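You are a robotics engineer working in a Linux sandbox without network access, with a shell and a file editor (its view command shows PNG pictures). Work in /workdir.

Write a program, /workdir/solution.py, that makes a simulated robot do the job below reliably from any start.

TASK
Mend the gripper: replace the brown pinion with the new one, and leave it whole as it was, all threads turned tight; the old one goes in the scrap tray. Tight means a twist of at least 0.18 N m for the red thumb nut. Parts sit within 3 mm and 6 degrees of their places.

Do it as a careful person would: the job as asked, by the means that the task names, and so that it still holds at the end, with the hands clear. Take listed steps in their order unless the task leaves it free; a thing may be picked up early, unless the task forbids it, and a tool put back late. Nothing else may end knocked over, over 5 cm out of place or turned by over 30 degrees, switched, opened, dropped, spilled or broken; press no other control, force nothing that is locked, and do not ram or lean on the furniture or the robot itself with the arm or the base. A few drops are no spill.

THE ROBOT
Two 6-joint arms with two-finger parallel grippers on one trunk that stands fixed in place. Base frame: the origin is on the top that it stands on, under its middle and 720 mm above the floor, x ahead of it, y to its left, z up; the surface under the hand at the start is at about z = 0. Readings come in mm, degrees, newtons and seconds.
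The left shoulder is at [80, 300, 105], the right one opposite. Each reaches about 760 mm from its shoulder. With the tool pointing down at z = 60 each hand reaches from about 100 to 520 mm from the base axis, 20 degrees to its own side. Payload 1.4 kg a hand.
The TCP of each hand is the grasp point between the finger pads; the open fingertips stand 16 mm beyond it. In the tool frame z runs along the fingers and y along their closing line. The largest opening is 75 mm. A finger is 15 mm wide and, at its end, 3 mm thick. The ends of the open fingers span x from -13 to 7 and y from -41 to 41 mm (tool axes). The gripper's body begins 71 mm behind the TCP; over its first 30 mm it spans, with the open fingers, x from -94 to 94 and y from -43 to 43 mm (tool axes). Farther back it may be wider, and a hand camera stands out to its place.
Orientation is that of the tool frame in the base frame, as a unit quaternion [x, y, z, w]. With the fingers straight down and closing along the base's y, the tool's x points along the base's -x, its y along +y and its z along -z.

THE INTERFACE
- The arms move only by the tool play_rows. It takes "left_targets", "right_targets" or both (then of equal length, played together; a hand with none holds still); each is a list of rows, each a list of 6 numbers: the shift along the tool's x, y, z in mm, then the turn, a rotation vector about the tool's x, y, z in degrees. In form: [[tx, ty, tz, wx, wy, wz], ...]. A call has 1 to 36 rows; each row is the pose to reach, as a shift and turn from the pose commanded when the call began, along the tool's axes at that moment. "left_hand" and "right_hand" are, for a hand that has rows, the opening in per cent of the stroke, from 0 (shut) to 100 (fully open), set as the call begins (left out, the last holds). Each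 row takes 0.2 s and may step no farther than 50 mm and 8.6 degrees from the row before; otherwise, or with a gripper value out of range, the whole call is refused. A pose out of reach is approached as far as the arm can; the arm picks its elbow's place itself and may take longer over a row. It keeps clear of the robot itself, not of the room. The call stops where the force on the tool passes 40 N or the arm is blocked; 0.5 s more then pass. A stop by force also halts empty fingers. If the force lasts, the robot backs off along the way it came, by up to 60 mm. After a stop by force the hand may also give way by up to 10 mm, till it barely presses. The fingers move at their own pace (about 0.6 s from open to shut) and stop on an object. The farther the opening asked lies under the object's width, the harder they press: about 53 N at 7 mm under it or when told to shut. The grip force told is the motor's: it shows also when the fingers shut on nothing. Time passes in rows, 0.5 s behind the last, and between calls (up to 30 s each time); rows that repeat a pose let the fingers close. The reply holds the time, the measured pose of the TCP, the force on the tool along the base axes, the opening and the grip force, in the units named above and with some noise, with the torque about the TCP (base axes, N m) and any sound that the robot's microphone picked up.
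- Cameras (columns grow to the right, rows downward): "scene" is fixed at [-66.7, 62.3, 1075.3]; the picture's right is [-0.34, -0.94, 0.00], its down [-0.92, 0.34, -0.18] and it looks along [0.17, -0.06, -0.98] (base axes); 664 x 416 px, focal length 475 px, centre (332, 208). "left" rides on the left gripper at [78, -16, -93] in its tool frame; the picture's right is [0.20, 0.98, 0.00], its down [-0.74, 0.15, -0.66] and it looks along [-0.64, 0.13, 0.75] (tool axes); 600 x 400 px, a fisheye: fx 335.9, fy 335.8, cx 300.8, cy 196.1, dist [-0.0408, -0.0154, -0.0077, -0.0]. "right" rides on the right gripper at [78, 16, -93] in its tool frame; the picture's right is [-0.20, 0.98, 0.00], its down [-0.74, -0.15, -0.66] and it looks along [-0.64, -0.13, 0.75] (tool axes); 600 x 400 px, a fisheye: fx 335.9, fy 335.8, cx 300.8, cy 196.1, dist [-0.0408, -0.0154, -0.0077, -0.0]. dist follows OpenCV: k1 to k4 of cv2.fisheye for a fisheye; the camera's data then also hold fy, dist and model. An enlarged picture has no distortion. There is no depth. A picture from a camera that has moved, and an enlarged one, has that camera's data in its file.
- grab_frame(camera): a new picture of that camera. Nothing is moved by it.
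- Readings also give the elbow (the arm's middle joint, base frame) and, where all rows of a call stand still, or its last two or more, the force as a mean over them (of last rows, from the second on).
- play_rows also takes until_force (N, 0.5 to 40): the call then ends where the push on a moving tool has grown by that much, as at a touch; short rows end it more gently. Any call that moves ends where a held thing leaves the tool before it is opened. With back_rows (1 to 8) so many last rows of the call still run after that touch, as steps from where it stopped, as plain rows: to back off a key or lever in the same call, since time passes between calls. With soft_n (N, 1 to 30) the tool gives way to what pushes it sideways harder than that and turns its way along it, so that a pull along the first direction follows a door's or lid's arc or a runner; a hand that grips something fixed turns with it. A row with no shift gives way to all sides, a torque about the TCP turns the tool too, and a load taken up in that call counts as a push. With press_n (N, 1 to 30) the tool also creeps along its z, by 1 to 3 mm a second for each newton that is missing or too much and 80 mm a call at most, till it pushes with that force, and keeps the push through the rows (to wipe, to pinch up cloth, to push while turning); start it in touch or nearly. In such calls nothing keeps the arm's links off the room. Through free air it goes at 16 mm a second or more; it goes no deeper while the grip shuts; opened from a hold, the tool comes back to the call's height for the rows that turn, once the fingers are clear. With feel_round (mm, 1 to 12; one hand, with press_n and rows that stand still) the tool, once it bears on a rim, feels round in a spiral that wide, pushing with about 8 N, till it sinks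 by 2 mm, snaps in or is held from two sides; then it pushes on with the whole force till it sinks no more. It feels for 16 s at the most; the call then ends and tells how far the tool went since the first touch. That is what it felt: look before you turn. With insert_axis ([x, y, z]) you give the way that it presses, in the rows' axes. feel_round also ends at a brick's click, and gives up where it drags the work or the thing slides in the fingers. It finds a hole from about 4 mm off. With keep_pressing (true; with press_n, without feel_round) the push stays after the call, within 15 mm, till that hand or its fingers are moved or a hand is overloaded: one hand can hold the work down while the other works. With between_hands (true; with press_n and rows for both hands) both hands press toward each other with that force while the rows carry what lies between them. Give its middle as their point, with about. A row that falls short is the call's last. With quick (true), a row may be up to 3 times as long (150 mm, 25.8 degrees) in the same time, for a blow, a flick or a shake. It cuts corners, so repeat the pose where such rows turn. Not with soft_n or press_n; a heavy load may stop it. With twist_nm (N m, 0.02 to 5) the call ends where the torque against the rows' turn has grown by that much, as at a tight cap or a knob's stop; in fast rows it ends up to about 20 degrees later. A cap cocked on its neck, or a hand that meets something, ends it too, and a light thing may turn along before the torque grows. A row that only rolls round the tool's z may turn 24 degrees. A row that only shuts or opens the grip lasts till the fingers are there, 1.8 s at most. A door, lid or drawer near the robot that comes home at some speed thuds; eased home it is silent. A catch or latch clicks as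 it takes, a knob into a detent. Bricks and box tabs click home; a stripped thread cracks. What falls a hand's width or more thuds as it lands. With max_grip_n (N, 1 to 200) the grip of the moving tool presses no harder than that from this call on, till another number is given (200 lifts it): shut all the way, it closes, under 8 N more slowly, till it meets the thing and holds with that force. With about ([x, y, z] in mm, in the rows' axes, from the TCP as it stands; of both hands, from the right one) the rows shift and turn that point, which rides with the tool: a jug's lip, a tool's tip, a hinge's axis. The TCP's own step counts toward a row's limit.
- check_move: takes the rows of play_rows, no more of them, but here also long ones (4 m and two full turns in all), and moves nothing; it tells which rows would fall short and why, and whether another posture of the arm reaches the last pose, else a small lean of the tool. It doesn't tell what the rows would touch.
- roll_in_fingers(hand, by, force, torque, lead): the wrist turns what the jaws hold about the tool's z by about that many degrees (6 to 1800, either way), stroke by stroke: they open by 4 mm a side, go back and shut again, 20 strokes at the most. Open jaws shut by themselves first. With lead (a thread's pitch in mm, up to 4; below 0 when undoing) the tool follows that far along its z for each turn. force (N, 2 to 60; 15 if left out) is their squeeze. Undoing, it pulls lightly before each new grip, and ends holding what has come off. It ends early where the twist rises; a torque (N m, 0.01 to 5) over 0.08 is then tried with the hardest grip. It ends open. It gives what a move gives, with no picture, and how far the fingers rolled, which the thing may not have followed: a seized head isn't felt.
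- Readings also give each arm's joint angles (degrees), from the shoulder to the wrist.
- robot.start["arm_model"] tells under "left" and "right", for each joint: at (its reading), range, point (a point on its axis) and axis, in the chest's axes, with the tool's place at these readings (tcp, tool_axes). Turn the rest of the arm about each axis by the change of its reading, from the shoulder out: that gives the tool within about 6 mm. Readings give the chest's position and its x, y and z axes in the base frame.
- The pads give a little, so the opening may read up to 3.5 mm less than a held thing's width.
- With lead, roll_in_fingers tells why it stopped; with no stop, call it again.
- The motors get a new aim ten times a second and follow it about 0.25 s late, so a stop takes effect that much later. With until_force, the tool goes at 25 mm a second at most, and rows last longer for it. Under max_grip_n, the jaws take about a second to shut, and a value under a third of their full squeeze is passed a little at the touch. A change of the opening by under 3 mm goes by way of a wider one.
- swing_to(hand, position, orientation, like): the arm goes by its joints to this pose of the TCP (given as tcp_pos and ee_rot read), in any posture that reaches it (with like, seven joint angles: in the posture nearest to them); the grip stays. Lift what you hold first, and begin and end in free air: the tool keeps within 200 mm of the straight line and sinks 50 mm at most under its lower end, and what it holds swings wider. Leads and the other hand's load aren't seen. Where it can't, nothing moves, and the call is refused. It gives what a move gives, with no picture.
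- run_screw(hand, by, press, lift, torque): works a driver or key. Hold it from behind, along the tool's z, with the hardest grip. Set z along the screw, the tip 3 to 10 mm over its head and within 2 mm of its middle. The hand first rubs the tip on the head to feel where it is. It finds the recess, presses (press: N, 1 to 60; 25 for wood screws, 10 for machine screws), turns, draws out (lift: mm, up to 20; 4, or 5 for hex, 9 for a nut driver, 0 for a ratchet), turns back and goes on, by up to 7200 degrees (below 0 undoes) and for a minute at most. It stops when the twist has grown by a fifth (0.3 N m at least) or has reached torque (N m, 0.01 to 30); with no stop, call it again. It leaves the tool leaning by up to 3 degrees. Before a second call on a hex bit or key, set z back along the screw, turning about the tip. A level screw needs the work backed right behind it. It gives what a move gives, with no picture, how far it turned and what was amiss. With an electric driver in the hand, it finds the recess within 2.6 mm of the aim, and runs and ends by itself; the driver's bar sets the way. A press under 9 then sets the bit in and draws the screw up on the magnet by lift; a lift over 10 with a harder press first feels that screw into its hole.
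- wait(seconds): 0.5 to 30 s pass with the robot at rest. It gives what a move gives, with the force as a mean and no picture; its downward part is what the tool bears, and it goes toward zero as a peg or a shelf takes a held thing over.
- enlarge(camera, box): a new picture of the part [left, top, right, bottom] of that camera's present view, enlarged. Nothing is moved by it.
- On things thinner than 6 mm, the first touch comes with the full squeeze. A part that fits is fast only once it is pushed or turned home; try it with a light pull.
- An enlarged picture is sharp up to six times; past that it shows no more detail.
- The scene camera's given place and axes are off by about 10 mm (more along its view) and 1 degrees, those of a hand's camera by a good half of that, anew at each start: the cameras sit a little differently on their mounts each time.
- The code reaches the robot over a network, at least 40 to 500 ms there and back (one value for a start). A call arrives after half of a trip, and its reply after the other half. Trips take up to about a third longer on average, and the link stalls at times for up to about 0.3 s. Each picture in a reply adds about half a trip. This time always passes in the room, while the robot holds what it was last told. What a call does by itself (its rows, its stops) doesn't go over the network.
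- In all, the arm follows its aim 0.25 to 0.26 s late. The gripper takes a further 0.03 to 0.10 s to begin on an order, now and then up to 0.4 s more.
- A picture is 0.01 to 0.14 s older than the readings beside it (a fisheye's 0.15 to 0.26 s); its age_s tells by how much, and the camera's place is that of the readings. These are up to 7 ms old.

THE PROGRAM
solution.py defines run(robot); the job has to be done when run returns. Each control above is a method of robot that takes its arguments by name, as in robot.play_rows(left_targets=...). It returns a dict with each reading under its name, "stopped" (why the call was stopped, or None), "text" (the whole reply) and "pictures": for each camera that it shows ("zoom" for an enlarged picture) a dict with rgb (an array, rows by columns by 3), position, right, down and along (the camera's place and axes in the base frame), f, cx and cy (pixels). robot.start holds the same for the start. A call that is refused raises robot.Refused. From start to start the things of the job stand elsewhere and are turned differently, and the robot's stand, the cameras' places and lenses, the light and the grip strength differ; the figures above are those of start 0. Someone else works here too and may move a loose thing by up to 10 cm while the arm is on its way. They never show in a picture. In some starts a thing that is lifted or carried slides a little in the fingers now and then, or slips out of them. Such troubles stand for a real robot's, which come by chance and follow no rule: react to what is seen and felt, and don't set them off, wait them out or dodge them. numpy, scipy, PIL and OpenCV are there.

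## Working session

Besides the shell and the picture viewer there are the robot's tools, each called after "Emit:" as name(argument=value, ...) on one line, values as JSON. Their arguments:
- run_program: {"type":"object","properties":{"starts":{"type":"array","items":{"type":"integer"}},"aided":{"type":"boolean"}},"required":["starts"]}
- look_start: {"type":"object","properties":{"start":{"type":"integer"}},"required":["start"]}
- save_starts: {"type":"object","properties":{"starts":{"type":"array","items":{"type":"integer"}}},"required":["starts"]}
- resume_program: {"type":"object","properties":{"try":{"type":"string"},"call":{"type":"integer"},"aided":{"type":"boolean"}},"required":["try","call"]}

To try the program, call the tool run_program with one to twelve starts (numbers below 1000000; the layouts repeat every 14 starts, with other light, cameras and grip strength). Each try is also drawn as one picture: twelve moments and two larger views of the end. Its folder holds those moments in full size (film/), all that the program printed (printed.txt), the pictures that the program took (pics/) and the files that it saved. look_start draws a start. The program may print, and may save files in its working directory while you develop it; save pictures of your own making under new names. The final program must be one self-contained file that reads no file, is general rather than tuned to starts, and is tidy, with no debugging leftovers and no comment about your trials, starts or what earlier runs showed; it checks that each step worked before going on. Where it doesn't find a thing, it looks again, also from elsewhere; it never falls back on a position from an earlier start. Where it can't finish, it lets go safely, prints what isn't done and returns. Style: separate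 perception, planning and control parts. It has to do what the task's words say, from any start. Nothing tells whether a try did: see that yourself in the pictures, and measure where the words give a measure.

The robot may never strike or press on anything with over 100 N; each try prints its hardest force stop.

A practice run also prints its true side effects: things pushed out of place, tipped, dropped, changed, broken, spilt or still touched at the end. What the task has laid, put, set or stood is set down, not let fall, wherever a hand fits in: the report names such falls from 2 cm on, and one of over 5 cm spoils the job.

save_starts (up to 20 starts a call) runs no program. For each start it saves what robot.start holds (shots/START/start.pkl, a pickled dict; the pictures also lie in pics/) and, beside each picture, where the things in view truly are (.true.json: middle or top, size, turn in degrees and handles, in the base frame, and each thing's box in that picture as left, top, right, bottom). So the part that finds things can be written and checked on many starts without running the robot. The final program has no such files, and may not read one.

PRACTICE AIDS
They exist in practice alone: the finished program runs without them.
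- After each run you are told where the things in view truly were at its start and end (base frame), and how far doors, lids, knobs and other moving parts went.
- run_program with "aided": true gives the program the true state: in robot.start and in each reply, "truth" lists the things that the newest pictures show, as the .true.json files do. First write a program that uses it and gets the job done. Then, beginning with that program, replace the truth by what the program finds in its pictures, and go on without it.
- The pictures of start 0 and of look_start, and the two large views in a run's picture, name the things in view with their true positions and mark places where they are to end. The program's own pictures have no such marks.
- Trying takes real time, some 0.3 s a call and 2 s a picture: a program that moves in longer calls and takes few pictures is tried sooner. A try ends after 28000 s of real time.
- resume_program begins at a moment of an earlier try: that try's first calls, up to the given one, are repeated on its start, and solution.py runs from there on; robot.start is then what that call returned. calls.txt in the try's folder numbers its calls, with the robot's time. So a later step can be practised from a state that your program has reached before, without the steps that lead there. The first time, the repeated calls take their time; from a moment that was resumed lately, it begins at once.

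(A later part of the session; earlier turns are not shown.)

```bash
cd /workdir && cat src/e_finding.py src/f_arm.py
```

```text
from d_kinematics import *  # DEV
from harness import note, tstr  # DEV


# =============================================================================
# Perception: what stands where on the bench
# =============================================================================

def patches(view, camera, colour, height, size):
    """Level poses, long side along x, of the patches of a colour that have about this size at this height."""
    mask = cv2.morphologyEx(view.mask(colour).astype(np.uint8), cv2.MORPH_CLOSE, np.ones((3, 3), np.uint8))
    if colour == "dark":    # the blurred outline of any light thing passes for dark
        mask = cv2.morphologyEx(mask, cv2.MORPH_OPEN, np.ones((7, 7), np.uint8))
    found = []
    for outline in cv2.findContours(mask, cv2.RETR_EXTERNAL, cv2.CHAIN_APPROX_NONE)[0]:
        rays = view.rays(outline[:, 0]) @ camera[:3, :3].T
        if len(rays) < 16 or rays[:, 2].max() > -0.3:
            continue
        points = camera[:2, 3] + rays[:, :2] * (height - camera[2, 3]) / rays[:, 2:]
        (x, y), sides, angle = cv2.minAreaRect(points.astype(np.float32))
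        shares = np.sort(sides)[::-1] / size
        if shares.min() > 0.65 and shares.max() < 1.6:
            found.append(flat(x, y, 0, angle + 90 * (sides[1] > sides[0])))
    return found


def guesses_by_colour(view, camera, kind):
    """Where things of a kind may stand, each with the turns that are worth trying."""
    turns = {NUT: (0, 15, 30), NEW_PINION: range(0, 30, 10), OLD_PINION: range(0, 30, 10)}.get(kind, (-6, 0, 6))
    middle = flat(*-(kind.shape.corners.max(0) + kind.shape.corners.min(0))[:2] / 2)
    found = [patch for colour in kind.colours for patch in patches(view, camera, colour, kind.face, kind.size)]
    if kind is JAW:
        return [(patch @ flat(yaw=turn) @ middle, range(-40, 41, 10)) for patch in found for turn in range(0, 360, 90)]
    return [(patch, turns) for patch in found]


def guesses_by_nuts(view, camera):
    """Where the whole gripper may stand, from pairs of red nuts."""
    spots = [patch[:2, 3] for patch in patches(view, camera, "red", COVER_TOP + NUT.face, NUT.size)]
    return [(flat(*(a + b) / 2, 0, np.degrees(np.arctan2(*(a - b)[::-1]))), (-4, 0, 4))
            for i, a in enumerate(spots) for b in spots[:i] if abs(np.linalg.norm(a - b) - 2 * STUD_X) < 22]


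def guesses_nearby(view, camera, shape, last, screen):
    """Where a thing that has no colour of its own may have been pushed to."""
    found = search_shape(view, shape, inverse(camera) @ levelled(last), screen, 120, range(-90, 90, 9), most=3)
    return [(levelled(camera @ placed), (-4, 0, 4)) for placed in found]


def colour_share(view, kind, placed, screen):
    """How much of what should show of a thing has its colour."""
    points = apply(placed, kind.filling[::len(kind.filling) // 300 + 1])
    points = points[view.contains(view.project(points)) & ~screen.hides(np.zeros(3), points)]
    return float(np.any([view.shows(colour, points) for colour in kind.colours], 0).mean()) if len(points) else 0.0


def identify(view, kind, shape, placed, screen, span, turns, spread):
    """Locate a shape; of a pinion's teeth, tell which way the square hole lies."""
    fit = locate_shape(view, shape, placed, screen, span, turns, spread)
    if kind in (OLD_PINION, NEW_PINION):
        turned = [fit_shape(view, shape, fit.placed @ flat(yaw=turn), screen, spread, reaches=(3, 2, 2))
                  for turn in (-30, 0, 30)]
        fit = max(turned, key=lambda other: other.score)
    return fit


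class Sight:
    """A whole picture of a hand's camera, with the joint readings that place it."""

    def __init__(self, view, calibration, joints, play, opening):
        self.view, self.calibration, self.joints, self.play, self.opening = view, calibration, joints, play, opening

    @property
    def camera(self):
        return self.calibration.tool(self.joints, self.play) @ self.calibration.mount()

    @property
    def screen(self):
        return hand_shape(self.opening).placed(inverse(self.calibration.mount()))


class Thing:
    """A thing of the job and what is known of it. A part has a seat in the gripper's frame."""

    def __init__(self, name, kind, seat=None, seated=True):
        self.name, self.kind, self.seat = name, kind, seat
        self.fitted = seat if seated else None      # in the gripper's frame, while it is in there
        self.in_hand = None                         # in the tool frame, while it is held
        self.pose = None                            # in the base frame, while it stands by itself
        self.doubtful = False                       # it may or may not be in the gripper
        self.done = False

    @property
    def shape(self):
        return self.kind.shape


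class Site:
    """The things of the job, and a map of what the hand has to keep clear of."""

    CELL, ORIGIN, CELLS = 5.0, np.array([-400.0, -1000.0]), (260, 400)
    DOUBT = 25.0        # how far off an arm may see things before it is calibrated
    STEEPEST = 1.9      # whatever isn't known may rise this steeply from the edge of the bare bench

    def __init__(self):
        self.body, self.tray = Thing("gripper", BODY), Thing("scrap tray", TRAY)
        self.old = Thing("brown pinion", OLD_PINION, flat(z=FLOOR))
        self.new = Thing("new pinion", NEW_PINION, flat(z=FLOOR), seated=False)
        self.jaws = [Thing("jaw", JAW, flat(0, 0, FLOOR, yaw)) for yaw in (0, 180)]
        self.cover = Thing("cover", COVER, flat(z=COVER_FOOT))
        self.nuts = [Thing("thumb nut", NUT, flat(x, 0, COVER_TOP)) for x in (STUD_X, -STUD_X)]
        self.parts = [self.old, self.new, *self.jaws, self.cover, *self.nuts]
        self.home = None    # where the gripper stood when it was last found
        self.bare = np.zeros(self.CELLS, bool)
        self.grid = np.stack(np.indices(self.CELLS), -1) * self.CELL + self.ORIGIN

    @property
    def held(self):
        return next((part for part in self.parts if part.in_hand is not None), None)

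    def assembly(self, without=None):
        """The body and the parts that are in it, as one shape."""
        return sum(((part.shape.blank() if part.doubtful else part.shape).placed(part.fitted)
                    for part in self.parts if part.fitted is not None and part is not without), self.body.shape)

    def shape_of(self, thing):
        return self.assembly() if thing is self.body else thing.shape

    def pose_of(self, thing):
        return thing.pose if thing.fitted is None else self.body.pose @ thing.fitted

    def in_tray(self, points, margin=0.0):
        """Which points lie over the tray."""
        if self.tray.pose is None:
            return np.zeros(np.shape(points)[:-1], bool)
        return (np.abs(apply(inverse(self.tray.pose), points)[..., :2]) < TRAY.shape.corners.max(0)[:2] + margin).all(-1)

    def standing(self, without=None):
        """The shapes, in the base frame, of all that stands on the bench."""
        return [(self.assembly(without) if thing is self.body else thing.shape).placed(thing.pose)
                for thing in (self.body, self.tray, *self.parts) if thing.pose is not None and thing is not without]

    def cells(self, points):
        index = np.round((np.asarray(points)[..., :2] - self.ORIGIN) / self.CELL).astype(int)
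        return tuple(np.moveaxis(np.clip(index, 0, np.array(self.CELLS) - 1), -1, 0))

    def _cover(self, layer, points, value):
        hull = cv2.convexHull(np.stack(self.cells(points)[::-1], 1).astype(np.int32))
        np.maximum(layer, cv2.fillConvexPoly(np.zeros_like(layer), hull, value), out=layer)

    def map_bench(self, sights, doubt=0.0):
        """Mark as bare what the sights show so and the ground under the known things, but for a doubtful margin."""
        points = at_height(self.grid.reshape(-1, 2), 0)
        bare = np.zeros(self.CELLS, np.uint8)
        for shape in self.standing():
            self._cover(bare, shape.corners, 1)
        bare = cv2.dilate(bare, self.disc(10 + doubt))
        for sight in sights:
            camera = sight.camera
            near = np.linalg.norm(points - camera[:3, 3], axis=1) < 2 * camera[2, 3]
            seen = sight.view.shows("bench", apply(inverse(camera), points)) & near
            bare |= cv2.morphologyEx(seen.reshape(self.CELLS).astype(np.uint8), cv2.MORPH_OPEN, np.ones((3, 3), np.uint8))
        self.bare |= cv2.erode(cv2.morphologyEx(bare, cv2.MORPH_CLOSE, np.ones((3, 3), np.uint8)), self.disc(doubt)) > 0

    def disc(self, radius):
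        cells = 2 * int(radius / self.CELL) + 1
        return cv2.getStructuringElement(cv2.MORPH_ELLIPSE, (cells, cells))

    def surrounded(self, shape, placed, sight):
        """The share of open ground round a thing; a drawing on the leaflet has little."""
        half = np.abs(shape.corners[:, :2]).max(0) + 20
        ring = circle(1, count=48)
        ring = apply(placed, at_height(half * ring / np.abs(ring).max(1, keepdims=True), 0))
        return float((self.bare[self.cells(ring)] | sight.view.shows("bench", apply(inverse(sight.camera), ring))).mean())

    def spot(self, thing, sights):
        """Where the sights show a thing most surely, or None."""
        shape = self.shape_of(thing)
        twins = [self.pose_of(part) for part in self.parts if part.kind is thing.kind and part is not thing
                 and (part.pose is not None or part.fitted is not None)]
        best, most = None, 0.5
        for sight in sights:
            view, camera, screen = sight.view, sight.camera, sight.screen
            guesses = guesses_by_colour(view, camera, thing.kind)
            if thing is self.body:
                guesses += guesses_by_nuts(view, camera)
            if "grey" in thing.kind.colours and thing.pose is not None:
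                guesses += guesses_nearby(view, camera, shape, thing.pose, screen)
            for guess, turns in guesses:
                ground = self.surrounded(shape, guess, sight)
                if ground < 0.55 or any(distance(guess, twin) < 22 for twin in twins):
                    continue
                placed = inverse(camera) @ guess
                fit = identify(view, thing.kind, shape, placed, screen, 8, turns, (10, 10, 10, 3, 3, 8))
                shown = fit.count / max(len(visible_edges(view, shape, fit.placed)[0]), 15)
                merit = fit.score * min(ground / 0.8, shown / 0.8, 1) * view.contains(view.project(fit.placed[:3, 3]))
                note('   spot', thing.name, '%.2f s%.2f n%d g%.2f' % (merit, fit.score, fit.count, ground), (camera @ fit.placed)[:3, 3])  # DEV
                if merit > most:
                    best, most = levelled(camera @ fit.placed), merit
            view.forget()
        if best is not None and thing.seat is not None and self.in_tray(best[:3, 3]):
            best = flat(z=TRAY_FLOOR) @ best
        if best is not None and thing.pose is not None and "grey" in thing.kind.colours:
            best = best @ flat(yaw=180 * (abs(wrap(yaw_of(best) - yaw_of(thing.pose))) > 90))
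        return best

    def heights(self, without=None):
        """How high each cell of the bench may be built up."""
        inward = cv2.distanceTransform((~self.bare).astype(np.uint8), cv2.DIST_L2, 5) * self.CELL
        layer = np.minimum(self.STEEPEST * inward, 270).astype(np.float32)
        for shape in self.standing(without):
            top = shape.corners[:, 2].max()
            for level in np.unique(np.minimum(np.ceil(shape.corners[:, 2] / 8) * 8, top)):
                self._cover(layer, shape.corners[shape.corners[:, 2] > level - 8], float(level))
        return layer
from e_finding import *  # DEV


# =============================================================================
# Control: moving one soft arm
# =============================================================================

class Setback(Exception):
    """A step did not work."""


class OutOfReach(Setback):
    """The hand can't get at a thing in any of the ways tried."""


class Arm:
    """Moves one arm to true poses, making up for the friction that holds each joint short of its aim."""

    FULL_OPENING = 75.0
    STIFFNESS = np.radians([80, 80, 80, 10, 10, 10])    # N m for each degree between a joint and its aim
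    SCATTER = 0.15      # degrees by which a joint's resting place varies

    def __init__(self, robot, side):
        self.robot, self.side = robot, side
        self.chain = Chain(robot.start, side)
        self.calibration = Calibration(self.chain, side)
        self.lens = View(robot.start["pictures"][side])
        self.joints, self.play = self.chain.rest.copy(), 0.0
        self._read(robot.start)
        self.aim = self.joints.copy()
        self.friction = np.array([0.25, 0.5, 0.55, 0.4, 0.35, 0.42])
        self.doubt = np.tile(np.diag([0.4, 0.08]) ** 2, (6, 1, 1))    # per joint: of aim and friction

    # ---- readings

    def _set_joints(self, joints):
        self.play = float(np.clip(self.play + (joints[0] - self.joints[0]) / 0.16, -1, 1))
        self.joints = joints

    def _read(self, reply):
        self.reply = reply
        self.opening = reply[self.side + "_gripper_width"]
        joints = np.array(reply[self.side + "_joint angles"])[self.chain.used]
        read = pose(reply[self.side + "_tcp_pos"], Rotation.from_quat(reply[self.side + "_ee_rot"]).as_rotvec(True))
        weight = np.array([12.0, 12, 12, 20, 20, 20])
        jacobian = self.chain.jacobian(joints) * weight[:, None]
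        error = difference(read, self.chain.forward(joints)) * weight
        self._set_joints(joints + np.linalg.solve(jacobian.T @ jacobian + 900 * np.eye(6), jacobian.T @ error))

    @property
    def tool(self):
        return self.calibration.tool(self.joints, self.play)

    @property
    def camera(self):
        return self.tool @ self.calibration.mount()

    @property
    def force(self):
        return np.array(self.reply.get(self.side + "_mean force", self.reply[self.side + "_force"]))

    @property
    def squeeze(self):
        return self.reply[self.side + "_gripper_force"]

    @property
    def twist(self):
        """The torque against a clockwise turn of the hand, less the last joint's friction."""
        return self.reply[self.side + "_ft_torque"][2] - self.friction[5] * self.STIFFNESS[5]

    def snap(self, points=None):
        """A picture from the hand's camera: whole, or enlarged round the given points."""
        if points is None:
            picture = self.robot.grab_frame(camera=self.side)["pictures"][self.side]
        else:
            pixels = self.lens.project(apply(inverse(self.camera), points))
            middle, half = (pixels.max(0) + pixels.min(0)) / 2, np.maximum(np.ptp(pixels, axis=0) / 2 + 6, 65)
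            low = np.clip(middle - half, 0, FISHEYE_SIZE - 130)
            high = np.clip(middle + half, low + 130, FISHEYE_SIZE)
            picture = self.robot.enlarge(camera=self.side, box=[int(v) for v in (*low, *high)])["pictures"]["zoom"]
        view = View(picture)
        joints = self.chain.solve(view.given @ inverse(CAMERA_MOUNT[self.side]), self.joints)
        if joints is not None:
            self._set_joints(joints)
        return view

    # ---- single calls

    def joints_for(self, target, near=None):
        return self.chain.solve(target, near, self.calibration.tool)

    def can_follow(self, path):
        """How many of these joint readings the robot would reach, one after the other."""
        start = inverse(self.chain.forward(self.aim))
        rows = np.array([six(start @ self.chain.forward(joints)) for joints in path[:36]])
        for last, row in zip(rows, rows[1:]):
            if np.linalg.norm(row[3:] - last[3:]) > 180:    # past half a turn, go on the same way round
                row[3:] -= 360 * unit(row[3:])
        verdict = self.robot.check_move(**{self.side + "_targets": rows.tolist()}).get(self.side + " hand would fall short")
        return int(re.search(r"\d+", verdict)[0]) - 1 if verdict else len(path)

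    def _rows_for(self, aims, pace):
        """Rows that lead through the aims, with more put in where a step would be too long."""
        start, rows, last = inverse(self.chain.forward(self.aim)), [], self.aim
        for aim in aims:
            step = difference(self.chain.forward(aim), self.chain.forward(last)) / pace
            count = int(max(np.linalg.norm(step[:3]) / 45, np.linalg.norm(step[3:]) / 8)) + 1
            rows += [six(start @ self.chain.forward(last + (aim - last) * (i + 1) / count)) for i in range(count)]
            last = aim
        return np.array(rows).tolist()

    def play_aims(self, aims, opening=None, free=True, **options):
        """Play the joint aims as rows; free says that the hand touches nothing."""
        arguments = {self.side + "_targets": self._rows_for(aims, 3 if options.get("quick") else 1), **options}
        if opening is not None:
            arguments[self.side + "_hand"] = float(np.clip(100 * opening / self.FULL_OPENING, 0, 100))
        before = self.joints
        self._read(self.robot.play_rows(**arguments))
        if self.reply["stopped"] or "approached as far as" in self.reply["text"]:
            self.aim = self.joints.copy()
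            self.doubt[:, 0, 0], self.doubt[:, 0, 1], self.doubt[:, 1, 0] = 1.0, 0.0, 0.0
            raise Setback(f"the arm stopped ({self.reply['stopped'] or 'out of reach'})")
        turned = self._last_turns([self.aim, *aims], self.joints - before)
        self.aim = np.array(aims[-1], float)
        self.doubt[:, 0, 0] += 0.02 ** 2 + (0.003 * np.abs(self.joints - before).max()) ** 2
        if free:
            self._learn_friction(turned)

    def _last_turns(self, aims, moved):
        """How far each joint has turned since it last reversed."""
        run, reversed_ = np.zeros(6), np.zeros(6, bool)
        for step in np.diff(aims, axis=0):
            reverses = run * step < 0
            run, reversed_ = np.where(reverses, step, run + step), reversed_ | reverses
        return np.where(reversed_, np.sign(run) * np.maximum(np.abs(run) - 2 * self.friction - 0.2, 0), moved)

    def _learn_friction(self, moved):
        """A joint that has turned rests short of its aim by its friction, which tells of both."""
        for i in np.flatnonzero(np.abs(moved) > 0.15):
            slope = np.array([1.0, -np.sign(moved[i])])
            gain = self.doubt[i] @ slope / (slope @ self.doubt[i] @ slope + self.SCATTER ** 2)
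            surprise = self.joints[i] - slope @ (self.aim[i], self.friction[i])
            self.aim[i] += gain[0] * surprise
            self.friction[i] += gain[1] * surprise
            self.doubt[i] -= np.outer(gain, slope @ self.doubt[i])

    def pause(self):
        self.play_aims([self.aim] * 2, free=False)

    def grip(self, opening, force=40):
        """Set the opening and wait for the fingers, with the aims back on the joints so that none of them creeps."""
        self.play_aims([self.joints.copy()] * 3, opening, free=False, max_grip_n=force)
        for _ in range(4):
            if abs(self.opening - opening) > 0.8 and self.squeeze < 0.6 * force:
                self.pause()

    # ---- moves

    def leads(self, path):
        """Aims that draw the joints along a path, each ahead of its joint by the friction."""
        aims, lead, last = [], self.aim - self.joints, self.joints
        for joints in path:
            step = joints - last
            lead = lead + (self.friction * np.sign(step) - lead) * np.clip(np.abs(step) / 0.08, 0, 1)
            aims.append(joints + lead)
            last = joints
        return aims

    def follow(self, path, opening=None, free=True, **options):
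        """Go along a path of joint readings, one row each."""
        for first in range(0, len(path), 24):
            aims = self.leads(path[first:first + 24])
            self.play_aims(aims + aims[-1:], opening, free, **options)
            opening = None

    def line(self, target, step=25.0):
        """Joint readings along the straight line to the target."""
        start, path, joints = self.tool, [], self.joints
        change = six(inverse(start) @ target)
        count = int(np.ceil(max(np.linalg.norm(change[:3]) / step, np.linalg.norm(change[3:]) / 6.5, 1)))
        for i in range(1, count + 1):
            joints = self.joints_for(start @ unsix(change * i / count), joints)
            if not self.chain.within_limits(joints, 1.2):
                raise Setback("a pose was out of reach")
            path.append(joints)
        return path

    def move(self, target, step=25.0, **options):
        self.follow(self.line(target, step), **options)

    def swing(self, goal, **options):
        """Go to joint readings, all joints together."""
        if goal is None:
            raise Setback("a pose was out of reach")
        shares = np.linspace(0, 1, 13)
        poses = [self.chain.forward(self.joints + (goal - self.joints) * share) for share in shares]
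        steps = np.array([difference(a, b) for a, b in zip(poses, poses[1:])])
        count = int(np.ceil(12 * max(np.linalg.norm(steps[:, :3], axis=1).max() / 32,
                                     np.linalg.norm(steps[:, 3:], axis=1).max() / 6.5, 0.05)))
        self.follow([self.joints + (goal - self.joints) * (i + 1) / count for i in range(count)], **options)

    def settle(self, target, point=(0, 0, 0), across=0.4, height=0.8, turn=0.6, tries=8):
        """Nudge few joints at a time till a point of the tool is within these bounds of the target."""
        scale = 1 / np.array([across, across, height, turn, turn, turn])
        for attempt in range(tries + 1):
            error = difference(target, self.tool, point) * scale
            if max(np.linalg.norm(error[:2]), abs(error[2]), np.linalg.norm(error[3:])) < 1:
                return True
            if attempt == tries:
                return False
            step = self._best_nudge(self.chain.jacobian(self.joints, point) * scale[:, None], error)
            slack = np.zeros(6)
            slack[0] = 0.16 * (np.sign(step[0]) - self.play) * (step[0] != 0)
            lead = np.sign(step) * np.maximum(self.friction - 0.08, np.sign(step) * (self.aim - self.joints))
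            self.play_aims([self.joints + step + slack + lead] * 2)

    def _best_nudge(self, jacobian, error):
        """The joint steps that promise the least error, given that every joint that turns adds scatter."""
        best, least = np.zeros(6), np.inf
        for choice in range(1, 64):
            turning = np.array([choice >> i & 1 for i in range(6)], bool)
            part = jacobian[:, turning]
            step = np.linalg.solve(part.T @ part + 0.2 * np.eye(turning.sum()), part.T @ error)
            cost = ((error - part @ step) ** 2).sum() + 0.07 ** 2 * (part ** 2).sum() + 0.2 * step @ step
            if cost < least:
                best, least = np.zeros(6), cost
                best[turning] = step
        return best

    def lean_on(self, joints, force):
        """What to add to the aims so that the fingertips push with a force (N, base axes)."""
        return np.degrees(force @ self.chain.jacobian(joints, (0, 0, 11))[:3]) / 1000 / self.STIFFNESS
```

```bash
cd /workdir && cat src/g_planning.py src/h_looking.py
```

```text
from f_arm import *  # DEV


# =============================================================================
# Planning: ways, grips and places to put things
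# =============================================================================

def between(stops, step):
    """Joint readings from stop to stop, no joint turning by more than step at a time."""
    path = []
    for first, second in zip(stops, stops[1:]):
        count = int(np.abs(second - first).max() / step) + 1
        path += [first + (second - first) * (i + 1) / count for i in range(count)]
    return path


class Planner:
    MARGIN = 12.0           # kept free round obstacles
    COMFORT = (175, 320)    # distances from the arm's foot at which the hand is free to turn

    def __init__(self, arm, site):
        self.arm, self.chain, self.site = arm, arm.chain, site

    def heights(self, without=None):
        """The site's heights with the camera's pole and the arms' feet."""
        layer = self.site.heights(without)
        for centre, radius, height in (((0, 0), 50, 60), ((0, 0), 25, 400),
                                       (self.chain.foot * (1, -1), 65, 400), (self.chain.foot, 70, 5)):
            inside = np.linalg.norm(self.site.grid - centre, axis=2) < radius
            layer[inside] = np.maximum(layer[inside], height)
        return layer

    def obstacles(self, without=None):
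        return cv2.dilate(self.heights(without), self.site.disc(self.MARGIN))

    def clearance(self, layer, tool, points):
        """How far the lowest of these points of the tool stays above the obstacles."""
        placed = apply(tool, points)
        ground = layer[self.site.cells(placed)]
        return float((placed[:, 2] - ground).min(where=ground > 0, initial=100))

    def raised(self, tool, height, radius=np.inf):
        """Joint readings for the tool at another height, drawn in to a radius, leaning out as little as it must."""
        outward = self.chain.outward(tool[:3, 3])
        position = np.r_[self.chain.foot, height] + outward * min(self.chain.radius(tool[:3, 3]), radius)
        for lean in range(0, 70, 5):
            target = pose(position, lean * np.cross(outward, (0, 0, 1))) @ pose(-tool[:3, 3]) @ tool
            joints = self.arm.joints_for(target)
            if self.chain.within_limits(joints, 3):
                return joints
        return None

    def hover(self, tool, gap):
        """Joint readings for the tool backed off along its own axis."""
        backed = tool @ flat(z=-gap)
        return self.raised(backed, backed[2, 3])

    def route(self, goal, opening):
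        """Joint readings that lead straight up, across by the lowest way that is clear, and down to the goal's."""
        arm, held = self.arm, self.site.held
        points = hand_points(opening)
        if held:
            points = np.vstack([points, apply(held.in_hand, held.shape.outline())])
        ends = arm.tool, arm.calibration.tool(goal)
        layer = np.maximum(self.obstacles(), JAW_HEIGHT if distance(*ends) > 40 else 1)
        for point in np.vstack([apply(end, points[points[:, 2] < -60]) for end in ends]):
            if layer[self.site.cells(point)] > max(point[2] - 11, 100):     # nothing is as high as that where the hand goes
                near = np.linalg.norm(self.site.grid - point[:2], axis=2) < 20
                layer[near] = np.minimum(layer[near], max(point[2] - 11, 100))
        best, most = [goal], -np.inf
        for height in min(end[2, 3] for end in ends) + np.array([0, 10, 20, 35, 50, 70, 95, 125, 160, 200]):
            up, down = (self.raised(end, height) if end[2, 3] < height - 1 else joints
                        for end, joints in zip(ends, (arm.joints, goal)))
            for radius in (np.inf, 240, 180):
                drawn = [self.raised(end, max(height, end[2, 3]), radius) for end in ends
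                         if self.chain.radius(end[:3, 3]) > radius]
                stops = [up, *drawn, down]
                if any(joints is None for joints in stops):
                    continue
                room = min(self.clearance(layer, arm.calibration.tool(joints), points)
                           for joints in [up] + between(stops, 3))
                if room > min(most + 3, 10):
                    best, most = stops[up is arm.joints:] + [goal] * (down is not goal), room
                if room > 10:
                    return best
        note('   route: best room %.0f' % most)  # DEV
        return best

    def passable(self, stops):
        """Whether the robot would go through these joint readings without meeting itself."""
        path = between([self.arm.joints, *stops], 22)
        return self.arm.can_follow(path) == len(path)

    def reachable(self, tool, gap, opening):
        """Whether the robot gets there from the hover, with some room to spare toward its own foot."""
        joints, hover = self.arm.joints_for(tool), self.hover(tool, gap)
        nearer = self.arm.joints_for(pose(-5 * self.chain.outward(tool[:3, 3])) @ tool, joints)
        return hover is not None and nearer is not None and self.passable([*self.route(hover, opening), joints, nearer])

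    def viewpoint(self, thing, turn, height):
        """Joint readings, heading that far from outward, at which the camera has a thing before it; or None."""
        calibration, (x, y, _) = self.arm.calibration, thing.pose[:3, 3]
        options = []
        for back in range(-30, 200, 20):
            joints = self.raised(hand_at(x, y, 0, self.chain.bearing((x, y)) + turn) @ flat(back), height)
            if joints is not None:
                seen = unit(apply(inverse(calibration.tool(joints) @ calibration.mount()), (x, y, thing.kind.face)))
                options.append((np.hypot(seen[0], seen[1] + 0.17), joints))
        options.sort(key=lambda option: option[0])
        return next((joints for miss, joints in options
                     if miss < 0.4 and self.passable(self.route(joints, self.arm.opening))), None)

    def choose(self, options, opening, gap, without=None):
        """Of (cost, tool pose, label) options, the label of the best that the hand can take, or None."""
        layer, points, ranked = self.obstacles(without), hand_points(opening), []
        for cost, tool, label in options:
            joints = self.arm.joints_for(tool)
            if self.chain.within_limits(joints, 4):
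                crowding = max(5 - self.clearance(layer, tool, points[points[:, 2] < -30]), 0)
                ranked.append((cost + crowding + (abs(joints[5]) / 60) ** 2, tool, label))
        ranked.sort(key=lambda option: option[0])
        return next((label for _, tool, label in ranked[:40] if self.reachable(tool, gap, opening)), None)

    def parking(self, part, grip, avoid=(), shared=False):
        """A level pose for the part on bare bench near the gripper, where this grip on it is easy.

        With shared, the other hand has to reach it too.
        """
        site, opening = self.site, part.kind.width + 16
        layer, points, outline = self.obstacles(part), hand_points(opening), part.shape.outline(30)
        room = cv2.distanceTransform((self.heights(part) == 0).astype(np.uint8), cv2.DIST_L2, 5) * site.CELL
        spots = site.grid[::3, ::3].reshape(-1, 2)
        radii = np.linalg.norm(spots - self.chain.foot, axis=1)
        if shared:
            handy = np.maximum(radii, np.linalg.norm(spots - self.chain.foot * (1, -1), axis=1)) < self.COMFORT[1] + 60
        else:
            handy = radii < self.COMFORT[1]
        spots = spots[handy & (radii > self.COMFORT[0]) & (room[site.cells(spots)] > 25)]
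        options = []
        for spot in spots:
            bearing = self.chain.bearing(spot)
            if abs(bearing) > 115 or any(np.linalg.norm(spot - other[:2, 3]) < 60 for other in avoid):
                continue
            for turn in (0, 40, -40, 80, -80):
                place = flat(*spot, 0, bearing + turn - heading_of(grip))
                cost = (distance(place, site.body.pose) + 0.25 * abs(turn)
                        + 6 * max(50 - room[site.cells(apply(place, outline))].min(), 0)
                        + 10 * max(15 - self.clearance(layer, place @ grip, points), 0))
                options.append((cost, place))
        options.sort(key=lambda option: option[0])
        for cost, place in options[:200:4]:
            if self.chain.within_limits(self.arm.joints_for(place @ grip), 6) and self.reachable(place @ grip, 35, opening):
                note('   parking', part.name, place[:2, 3], 'yaw %.0f cost %.0f' % (yaw_of(place), cost))  # DEV
                return place
        raise Setback(f"there is no room to put the {part.name} down")

    def sweep_of(self, axis, height, push):
        """The headings between which the hand, now over a nut, can turn round it at that height with a push (N)."""
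        arm = self.arm
        bearing = self.chain.bearing(axis)
        start = bearing + wrap(heading_of(arm.tool) - bearing)
        x, y, _ = axis - 4 * self.chain.outward(axis)
        ends = []
        for way in (-1, 1):
            path, joints = [], arm.joints
            for heading in start + way * np.arange(0, 250, 8):
                joints = arm.joints_for(hand_at(x, y, height, heading), joints)
                if not self.chain.within_limits(joints, 6):
                    break
                path.append(joints)
            pushing = [joints + arm.lean_on(joints, push) for joints in path]
            count = min(arm.can_follow(path), arm.can_follow(pushing)) if path else 0
            ends.append(start + way * 8 * max(count - 1, 0))
        return ends

    def better_place(self):
        """Where to shift the gripper, at most 40 mm, if a nut is too near the arm's foot or too far; else None."""
        body = self.site.body.pose

        def awkwardness(placed):
            radii = [self.chain.radius((placed @ nut.seat)[:3, 3]) for nut in self.site.nuts]
            return max(145 - min(radii), max(radii) - 380, 0)

        if awkwardness(body) < 8:
            return None
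        room = cv2.distanceTransform((self.heights(self.site.body) == 0).astype(np.uint8), cv2.DIST_L2, 5)
        outline = self.site.body.shape.outline(30)
        places = [flat(x, y) @ body for radius in range(10, 41, 5) for x, y in circle(radius)]
        return min(places, key=lambda place: 3 * awkwardness(place) + distance(place, body)
                   + 4 * max(15 - self.site.CELL * room[self.site.cells(apply(place, outline))].min(), 0))
from g_planning import *  # DEV
from harness import trace  # DEV


# =============================================================================
# Control: looking with the hand's camera
# =============================================================================

class Eye:
    """Takes the pictures and keeps the site up to date with what they show."""

    GOOD = 0.52     # the least score of a shape that is truly there
    HIGH_UP, OTHER_WAY = (-30.0, 100, 84, 62, 90), (-20.0, 95, 80, 118, -90)     # all joints but the first

    def __init__(self, arm, site):
        self.arm, self.site = arm, site

    def whole(self):
        arm = self.arm
        return Sight(arm.snap(), arm.calibration, arm.joints, arm.play, arm.opening)

    def sweep(self, stance=HIGH_UP, bearings=(0, 35, -35, -70, -105, -140)):
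        """Look down on the bench from high up, all round the arm's foot."""
        arm, sights = self.arm, []
        for bearing in bearings:
            arm.swing(np.array([bearing, *stance], float))
            sights.append(self.whole())
            trace(self, sights[-1].view, 'sweep', sight=sights[-1])  # DEV
        return sights

    def screen(self, without=None):
        """All that may hide a thing, in the camera's frame."""
        arm, held = self.arm, self.site.held
        shape = hand_shape(arm.opening)
        if held not in (None, without):
            shape = shape + held.shape.placed(held.in_hand)
        shape = shape.placed(arm.tool)
        for other in self.site.standing(without):
            if np.linalg.norm(other.corners.mean(0)[:2] - arm.tool[:2, 3]) < 160:
                shape = shape + other
        return shape.placed(inverse(arm.camera))

    def check_fingers(self, opening):
        """Learn where the camera sits on the hand; False if the fingers don't show clearly."""
        arm = self.arm
        arm.grip(opening)
        arm.pause()
        fingers = finger_shape(arm.opening)
        view = arm.snap(apply(arm.tool, fingers.corners[fingers.corners[:, 2] > -30] * (1, 1.2, 1) + (8, 0, 0)))
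        placed = inverse(arm.calibration.mount())
        fit = max((fit_shape(view, fingers, placed @ flat(x, y, z), spread=(9, 9, 9, 0.7, 0.7, 0.7),
                             reaches=(30, 20, 14, 10, 7, 5, 3, 2, 2))
                   for x in (-8, 0, 8) for y in (-8, 0, 8) for z in (-6, 6)), key=lambda fit: fit.score)
        trace(self, view, 'fingers', [(fingers, fit)])  # DEV
        if fit.score > 0.75:
            arm.calibration.learn_fingers(fit)
        return fit.score > 0.75

    def close_look(self, thing, span=14.0, again=False):
        """Measure a thing that stands about where it is thought to; False if it isn't there."""
        arm, site, shape = self.arm, self.site, self.site.shape_of(thing)
        corners = apply(thing.pose, shape.corners)
        self.view = view = arm.snap(np.vstack([corners + (x, y, 0) for x, y in circle(span, count=4)]))
        screen = self.screen(thing)
        turns = (0, 15, 30) if thing.kind is NUT else (-10, -5, 0, 5, 10)
        fit = identify(view, thing.kind, shape, inverse(arm.camera) @ thing.pose, screen, span, turns, (8, 8, 5, 2, 2, 8))
        trace(self, view, 'close ' + thing.name, [(shape, fit)], thing.pose)  # DEV
        note('   colour %.2f' % colour_share(view, thing.kind, fit.placed, screen))  # DEV
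        if fit.score < self.GOOD or fit.count < 30:
            return False
        seen = arm.camera @ fit.placed
        if site.in_tray(seen[:3, 3]) or thing is site.tray:
            level = flat(z=0 if thing is site.tray else TRAY_FLOOR) @ levelled(seen)
        else:
            level = arm.calibration.learn_thing(arm.joints, arm.play, fit, 1 if thing is site.body else 5, again)
        if level is not None:
            fit = fit_shape(view, shape, fit.placed, screen, (5, 5, 1, 0.3, 0.3, 5), inverse(arm.camera) @ level, (2, 2))
        thing.pose = arm.camera @ fit.placed
        if thing is site.body and site.home is None:
            site.home = thing.pose
        return True

    def measure_fitted(self, part):
        """Measure, in the last picture, how a part sits in the gripper; False if it isn't there."""
        body = inverse(self.arm.camera) @ self.site.body.pose
        screen = self.screen(part)
        if part.kind is NUT:
            for slack in (0.15, 0.7):
                fit = max((fit_shape(self.view, part.shape, body @ part.seat @ flat(0, 0, rise, turn), screen,
                                     (slack, slack, 2, 2 * slack, 2 * slack, 15), reaches=(5, 3.5, 2.5, 2))
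                           for rise in np.arange(0, 8, 1.2) for turn in (0, 15, 30)), key=lambda fit: fit.score)
                if fit.score > self.GOOD + 0.1:
                    break
        else:
            fit = locate_shape(self.view, part.shape, body @ part.fitted, screen, 3, (0,), (2, 2, 3, 2, 2, 8))
        trace(self, self.view, 'fitted ' + part.name, [(part.shape, fit)], self.site.body.pose @ part.seat)  # DEV
        if fit.score < self.GOOD:
            return False
        part.fitted = inverse(body) @ fit.placed
        return True

    def find_in_body(self, part):
        """Look in the last picture for a part that has dropped into the gripper, or onto it; False if it hasn't."""
        body, screen = inverse(self.arm.camera) @ self.site.body.pose, self.screen(part)
        fits = [locate_shape(self.view, part.shape, body @ flat(z=height) @ part.seat, screen, 12, (-12, 0, 12), (6, 6, 6, 9, 9, 9))
                for height in np.arange(0, part.kind.catches[0] + 5, 4)]
        fit = max(fits, key=lambda fit: fit.score * min(fit.count / 40, colour_share(self.view, part.kind, fit.placed, screen) / 0.5, 1))
        trace(self, self.view, 'dropped ' + part.name, [(part.shape, fit)], self.site.body.pose @ part.seat)  # DEV
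        if fit.score < self.GOOD or colour_share(self.view, part.kind, fit.placed, screen) < 0.4:
            return False
        part.fitted = inverse(body) @ fit.placed
        return True

    def measure_held(self, part, fresh=True):
        """Measure how a part sits in the fingers; False if it doesn't show there."""
        arm = self.arm
        if fresh:
            self.view = arm.snap(apply(arm.tool @ part.in_hand, part.shape.corners * 1.2))
        mount = arm.calibration.mount()
        screen = hand_shape(arm.opening + 1).placed(inverse(mount))
        turns = (-15, 0, 15) if part.kind is NUT else (-5, 0, 5)
        slides = [pose((0, 0, 10 + sunk), (0, swung, 0)) @ flat(z=-10) for sunk in (0, 4) for swung in (0, 10, -10, 22, -22)]
        for tried in (slides[:1], slides[1:]):
            fit = max((locate_shape(self.view, part.shape, inverse(mount) @ slide @ part.in_hand, screen, 5, turns,
                                    (3, 3, 3, 3, 3, 6)) for slide in tried), key=lambda fit: fit.score)
            trace(self, self.view, 'held ' + part.name, [(part.shape, fit)], arm.tool @ part.in_hand)  # DEV
            if fit.score >= self.GOOD:
                part.in_hand = mount @ fit.placed
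                return True
        return False

    def track_body(self, without=None, fresh=True):
        """Bring the gripper's pose up to date from what shows of it; False if that isn't where it was."""
        arm, body, shape = self.arm, self.site.body, self.site.assembly(without)
        if fresh:
            points = apply(body.pose, shape.corners[shape.corners[:, 2] > 20])
            held = self.site.held
            self.view = arm.snap(np.vstack([points, apply(arm.tool @ held.in_hand, held.shape.corners)]) if held else points)
        screen = self.screen(body)
        if without is not None and without.fitted is not None:
            screen = screen + without.shape.placed(inverse(arm.camera) @ body.pose @ without.fitted)
        for span, turns, least in ((4, (-2, 0, 2), self.GOOD - 0.07), (16, range(-15, 16, 3), self.GOOD)):
            fit = locate_shape(self.view, shape, inverse(arm.camera) @ body.pose, screen, span, turns, (2, 2, 1, 0.4, 0.4, 2))
            trace(self, self.view, 'track', [(shape, fit)], body.pose)  # DEV
            if fit.score >= least and fit.count >= 40:
                body.pose = arm.camera @ fit.placed
                return True
        return False
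```

```bash
cd /workdir && cat src/i_handling.py
```

```text
from h_looking import *  # DEV


# =============================================================================
# Control: picking, placing and fitting
# =============================================================================

class Handler:
    """What one hand can do with the parts."""

    HOVER = 35.0
    RESTING = np.array([-75.0, -15, 78, 84, 62, 90])
    NUDGES = ((0, 0), (0, 0), (0.7, 0), (-0.7, 0), (0, 0.7), (0, -0.7))

    def __init__(self, arm, site):
        self.arm, self.site = arm, site
        self.eye, self.planner = Eye(arm, site), Planner(arm, site)
        self.sights = []
        self.calibrated = False

    def survey(self):
        """Lift the hand from where it starts and look over its side of the bench."""
        arm = self.arm
        x, y, z = arm.tool[:3, 3] - 70 * arm.chain.outward(arm.tool[:3, 3])
        arm.move(hand_at(x, y, z + 12, heading_of(arm.tool)))
        self.sights = self.eye.sweep()

    def calibrate(self, thing):
        """Learn the errors of arm and camera from the fingers, and from a thing seen from several sides."""
        arm, eye = self.arm, self.eye
        views, misses, fingers_known = [(0, 170), (0, 125), (-55, 130), (55, 130)], 0, False
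        again = False
        while views:
            joints = self.planner.viewpoint(thing, *views[0])
            if joints is not None:
                self.travel(joints)
                if not fingers_known and eye.check_fingers(arm.FULL_OPENING):
                    fingers_known = True
                    eye.check_fingers(26)
                    arm.grip(arm.FULL_OPENING)
                again = eye.close_look(thing, 14 if again else 30, again)
                if not again and misses < 4:
                    misses += 1
                    self.search(thing)
                    continue
                self.calibrated |= again and fingers_known
            views.pop(0)
        note('cal', arm.calibration.state, 'friction', arm.friction)  # DEV
        if not self.calibrated:
            raise Setback(f"the {thing.name} and the fingers don't show clearly")

    def travel(self, goal, opening=None):
        """Go over all obstacles to these joint readings."""
        if goal is None:
            raise Setback("a pose was out of reach")
        for stop in self.planner.route(goal, max(self.arm.opening, opening or 0)):
            self.arm.swing(stop, opening=opening)
            opening = None

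    def rise(self, height, step=8.0):
        """Go straight up to this height, as far as the wrist allows without leaning."""
        tool = self.arm.tool
        for lift in np.arange(height - tool[2, 3], 0, -5):
            if self.chain_allows(pose((0, 0, lift)) @ tool):
                return self.arm.move(pose((0, 0, lift)) @ tool, step, free=False)

    def chain_allows(self, tool):
        return self.arm.chain.within_limits(self.arm.joints_for(tool, self.arm.joints), 2.5)

    def go_aloft(self):
        """Leave for the height from which the bench is surveyed."""
        arm = self.arm
        if arm.tool[2, 3] < 220:
            x, y, _ = arm.tool[:3, 3]
            self.travel(self.planner.raised(hand_at(x, y, 0, arm.chain.bearing((x, y))), 230, 190))

    def retire(self):
        """Get the arm out of the other one's way."""
        if np.abs(self.arm.joints - self.RESTING).max() > 5:
            self.go_aloft()
            self.arm.swing(np.array([self.arm.joints[0], *self.eye.HIGH_UP]))
            self.arm.swing(np.array([self.RESTING[0], *self.eye.HIGH_UP]))
            self.arm.swing(self.RESTING)

    def search(self, thing):
        """Find a thing that isn't where it was: from here, else from over its last place, else from all round."""
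        site, eye = self.site, self.eye
        found = site.spot(thing, [eye.whole()])
        for turn, height in ((0, 190), (70, 170), (-70, 170)):
            if found is None and thing.pose is not None:
                joints = self.planner.viewpoint(thing, turn, height)
                if joints is not None:
                    self.travel(joints)
                    found = site.spot(thing, [eye.whole()])
        for stance, bearings in ((eye.HIGH_UP, (35, 0, -35, -70, -105, -140)), (eye.OTHER_WAY, (-70, -35, 0, 35, 70, 95))):
            if found is None:
                self.go_aloft()
                sights = eye.sweep(stance, bearings)
                site.map_bench(sights, 0 if self.calibrated else site.DOUBT)
                found = site.spot(thing, sights)
        if found is None:
            raise Setback(f"the {thing.name} is nowhere to be seen")
        thing.pose = found
        if thing is site.body:
            site.home = None

    def approach(self, thing, plan, opening):
        """Hover over the tool pose that plan() gives on a thing, and see it from there; returns that pose."""
        for _ in range(5):
            grip, before = plan(), thing.pose
            self.travel(self.planner.hover(thing.pose @ grip, self.HOVER), opening)
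            if not self.eye.close_look(thing):
                self.search(thing)
            elif distance(before, thing.pose) < 10:
                if thing.kind is NUT:
                    thing.pose = thing.pose @ flat(yaw=-45 * round(wrap(yaw_of(thing.pose) - yaw_of(before)) / 45))
                if abs(wrap(yaw_of(thing.pose) - yaw_of(before))) < 24:
                    return grip
        raise Setback(f"the {thing.name} can't be pinned down")

    def grip_in_body(self, part):
        """The grip with which the hand can take a part out of the gripper, or put it in."""
        body = self.site.body.pose
        options = [(0.2 * rank * (part.kind is JAW), body @ part.seat @ grip, grip)
                   for rank, grip in enumerate(part.kind.grips)]
        grip = self.planner.choose(options, part.kind.opening, self.HOVER, self.site.body)
        if grip is None:
            raise Setback(f"the {part.name}'s seat is out of reach")
        return grip

    def close_on(self, part, tool):
        """From the hover, grip a part."""
        arm = self.arm
        arm.move(tool @ flat(z=-15), 10)
        arm.settle(tool @ flat(z=-15), across=0.9, height=2, turn=0.8, tries=3)
        arm.move(tool, 4, free=False)
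        if abs(arm.tool[2, 3] - tool[2, 3]) > 0.9:
            arm.settle(tool, across=1.2, height=0.9, turn=1, tries=2)
        note('   close_on', difference(tool, arm.tool))  # DEV
        arm.grip(0)
        if abs(arm.opening - part.kind.width) > 3:
            missed = arm.opening
            arm.grip(part.kind.opening + 6)
            raise Setback(f"the fingers shut to {missed:.0f} mm on the {part.name}")

    def take(self, part):
        """The part now goes with the hand."""
        part.in_hand = inverse(self.arm.tool) @ self.site.pose_of(part)
        part.pose = part.fitted = None

    def check_held(self, part):
        if abs(self.arm.opening - part.kind.width) > 4 or not self.eye.measure_held(part):
            raise Setback(f"the {part.name} doesn't sit right in the fingers")

    def holds_well(self, part):
        """Whether the part sits in the fingers so that it can go into the gripper."""
        for grip in part.kind.grips:
            off = six(grip @ part.in_hand)
            if np.linalg.norm(off[3:]) < 11 and np.linalg.norm(six(part.in_hand @ grip)[:3]) < 7:
                return self.planner.reachable(self.site.body.pose @ part.seat @ grip, self.HOVER, part.kind.opening)
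        return False

    def pull_out(self, part):
        """Lift a part out of the gripper."""
        site, arm = self.site, self.arm
        grip = inverse(part.seat) @ self.approach(site.body, lambda: part.seat @ self.grip_in_body(part), part.kind.opening)
        self.eye.measure_fitted(part)
        self.close_on(part, site.pose_of(part) @ grip)
        self.take(part)
        start = arm.tool
        for lift in np.arange(5, part.kind.catches[0] + 9, 5):
            arm.move(pose((0, 0, lift)) @ start, 2.5, free=False)
        self.check_held(part)

    def pick_up(self, part, grips):
        """Lift a part off the bench, with the best of these (cost, grip) pairs."""
        opening, turns = part.kind.opening, range(0, 360, part.kind.period)

        def plan():
            options = [(cost, part.pose @ flat(yaw=turn) @ grip, (turn, grip)) for cost, grip in grips for turn in turns]
            choice = self.planner.choose(options, opening, self.HOVER, part)
            if choice is None:
                raise OutOfReach(f"the {part.name} is out of reach")
            part.pose = part.pose @ flat(yaw=choice[0])
            return choice[1]

        grip = self.approach(part, plan, opening)
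        self.close_on(part, part.pose @ grip)
        self.take(part)
        self.arm.move(pose((0, 0, 8)) @ self.arm.tool @ flat(z=-12), 6, free=False)
        self.check_held(part)

    def shift_body(self, plan):
        """Slide the whole gripper by its cover to the pose that plan() gives, if any."""
        arm, body, cover = self.arm, self.site.body, self.site.cover
        grip = self.approach(body, lambda: cover.seat @ self.grip_in_body(cover), cover.kind.opening)
        place = plan()
        if place is not None:
            self.close_on(cover, body.pose @ grip)
            start = arm.tool
            arm.move(levelled(place) @ inverse(levelled(body.pose)) @ start, 3, free=False)
            body.pose = levelled(arm.tool @ inverse(start) @ body.pose)
            self.let_go(cover, 12)

    def touch_down(self, tool):
        """From the hover, lower what is held till it bears; False if it meets something too early."""
        arm = self.arm
        doubt = min(3 * arm.calibration.height_doubt(arm.joints), 15)
        arm.move(pose((0, 0, 10 + doubt)) @ tool, 6)
        arm.settle(pose((0, 0, 10 + doubt)) @ tool, across=3, height=2, turn=0.7, tries=2)
        for height in np.arange(3 + doubt, -12 - doubt, -2):
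            arm.move(pose((0, 0, height)) @ tool, 2, free=False)
            bearing = arm.tool[2, 3] - tool[2, 3]
            if bearing - height > 2.4:
                note('   touch at %.1f doubt %.1f' % (bearing, doubt), arm.force)  # DEV
                return bearing < 5 + doubt
        return False

    def let_go(self, part, margin):
        """Open the fingers by a margin and back off; the caller says where the part now is."""
        arm = self.arm
        arm.grip(min(arm.opening + margin, arm.FULL_OPENING))
        part.in_hand = None
        start = arm.tool
        for gap in (7, 18):
            arm.move(start @ flat(z=-gap), 4)
        arm.swing(self.planner.hover(start, self.HOVER))

    def put_down(self, part, shared=False):
        """Stand the held part on a free spot of the bench; with shared, on one that both hands reach."""
        refused = []
        while len(refused) < 3:
            place = self.planner.parking(part, inverse(part.in_hand), refused, shared)
            self.travel(self.planner.hover(place @ inverse(part.in_hand), 22))
            self.check_held(part)
            tool = place @ inverse(part.in_hand)
            if self.touch_down(tool):
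                part.pose = levelled(self.arm.tool @ part.in_hand)
                self.let_go(part, 14)
                if not self.eye.close_look(part):
                    self.search(part)
                return
            refused.append(place)
            self.rise(tool[2, 3] + 40)
        raise Setback(f"the {part.name} finds no footing")

    def scrap(self, part):
        """Lay the held part in the tray."""
        tray = self.site.tray

        def plan():
            options = [(0.3 * abs(lean) + 0.2 * abs(shift), flat(shift, 0, TRAY_FLOOR + 17) @ hand_at(0, 0, 0, yaw, lean))
                       for lean in (0, 10, -10, 20, 30) for shift in (0, 20, -20) for yaw in range(0, 360, 30)]
            grip = self.planner.choose([(cost, tray.pose @ grip, grip) for cost, grip in options], 44, self.HOVER + 15, tray)
            if grip is None:
                raise OutOfReach("the tray is out of reach")
            return pose((0, 0, 15)) @ grip

        grip = self.approach(tray, plan, None)
        self.check_held(part)
        tool = pose((0, 0, -15)) @ tray.pose @ grip
        tool[2, 3] += TRAY_FLOOR - apply(tool @ part.in_hand, part.shape.corners)[:, 2].min()
        if not self.touch_down(tool):
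            raise Setback("the tray's floor isn't where it should be")
        part.pose = flat(z=TRAY_FLOOR) @ levelled(self.arm.tool @ part.in_hand)
        self.let_go(part, 8)
        self.rise(70)
        if not self.eye.close_look(part):
            raise Setback(f"the {part.name} doesn't show in the tray")

    def watch(self, part):
        """One picture of both the gripper and the part that is to go in."""
        if not self.eye.track_body():
            raise Setback("the gripper isn't where it was")
        if not self.eye.measure_held(part, fresh=False):
            raise Setback(f"the {part.name} doesn't sit right in the fingers")

    def sink(self, tool):
        """Go down to the pose; whether the hand got there."""
        self.arm.move(tool, 1.2, free=False)
        note('   sink', difference(tool, self.arm.tool), self.arm.force, tstr(self.arm.robot.truth, ('gripper body', 'new pinion', 'yellow jaw', 'slotted cover', 'red thumb nut')))  # DEV
        return self.arm.tool[2, 3] - tool[2, 3]

    def lower_into(self, part, seat):
        """Bring the held part down onto its seat in the gripper, lining it up afresh over each catch."""
        arm, body, catches = self.arm, self.site.body, part.kind.catches

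        def tool_at(height, nudge=(0, 0)):
            return body.pose @ flat(*nudge, height) @ seat @ inverse(part.in_hand)

        aside = (0, 62 * np.sign(CAMERA_MOUNT[arm.side][1, 3]) * -1, 0) if part.kind is COVER else (0, 0, 0)
        clear = max(catches[0] + 18, self.site.assembly().corners[:, 2].max() + 8 - seat[2, 3])
        self.approach(body, lambda: inverse(body.pose) @ tool_at(clear - self.HOVER) @ pose(aside), None)
        self.check_held(part)
        arm.move(tool_at(catches[0] + 12))
        for catch in catches:
            foot = part.in_hand[:3, 3]
            for nudge in self.NUDGES:
                arm.move(tool_at(catch + 2), 3, free=catch == catches[0])
                self.watch(part)
                n = arm.robot.n  # DEV
                arm.settle(tool_at(catch + 1.5, nudge), foot, across=0.35, height=0.8, turn=0.45, tries=6)
                note('   settled', arm.robot.n - n, difference(tool_at(catch + 1.5, nudge), arm.tool, foot))  # DEV
                depth = min(catch, 3.5)
                if self.sink(tool_at(catch - depth - 1, nudge)) < 1 + depth / 2:
                    break
            else:
                raise Setback(f"the {part.name} doesn't go in")
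        for height in np.arange(catches[-1] - 7, 0, -4):
            self.sink(tool_at(height))
        if self.sink(tool_at(-2)) > 3.2:
            raise Setback(f"the {part.name} sticks on its way down")

    def fit_in(self, part):
        """Put the held part in the gripper, let go and see that it sits right."""
        site, seat = self.site, part.seat
        if part.kind is JAW:
            seat = seat @ flat(np.clip(-0.26 * wrap(yaw_of(site.new.fitted), 30), -0.5, 1))
        self.lower_into(part, seat)
        part.fitted = seat
        self.let_go(part, 7)
        if not (self.eye.track_body(part) and self.eye.measure_fitted(part)):
            raise Setback(f"the {part.name} doesn't show in its seat")
        if not self.sits_right(part):
            raise Setback(f"the {part.name} sits askew")

    @staticmethod
    def sits_right(part):
        off = six(inverse(part.seat) @ part.fitted)
        return np.linalg.norm(off[:3]) < 2.6 and np.abs(off[3:]).max() < 5

    def get_clear(self):
        """After a setback: let go of what isn't being carried, and back off."""
        arm, held = self.arm, self.site.held
        if held:
            arm.grip(0)
            if abs(arm.opening - held.kind.width) > 5:
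                held.pose, held.in_hand, held = levelled(arm.tool @ held.in_hand), None, None
        if not held and arm.squeeze > 5:
            arm.grip(min(arm.opening + 10, arm.FULL_OPENING))
        start = arm.tool
        if start[2, 3] < 120:
            self.rise(start[2, 3] + 12, 3)
            self.travel(self.planner.raised(start, max(start[2, 3] + 25, 125 if not held else 0)))

    def find_again(self, part):
        """Find out where a part that isn't held has got to: into the gripper, the tray, or onto the bench."""
        site, eye = self.site, self.eye
        last = site.pose_of(part)
        if distance(last, site.body.pose) < 100:
            part.pose, part.fitted, part.doubtful = None, part.seat, True
            self.approach(site.body, lambda: flat(z=10) @ part.seat @ self.grip_in_body(part), 60)
            part.doubtful = False
            if eye.measure_fitted(part) or (part.kind is not NUT and eye.find_in_body(part)):
                return
        part.pose, part.fitted = flat(z=TRAY_FLOOR * site.in_tray(last[:3, 3])) @ levelled(last), None
        joints = self.planner.viewpoint(part, 0, 125)
        if joints is not None:
            self.travel(joints, 60)
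        if not eye.close_look(part, 25):
            self.search(part)
```

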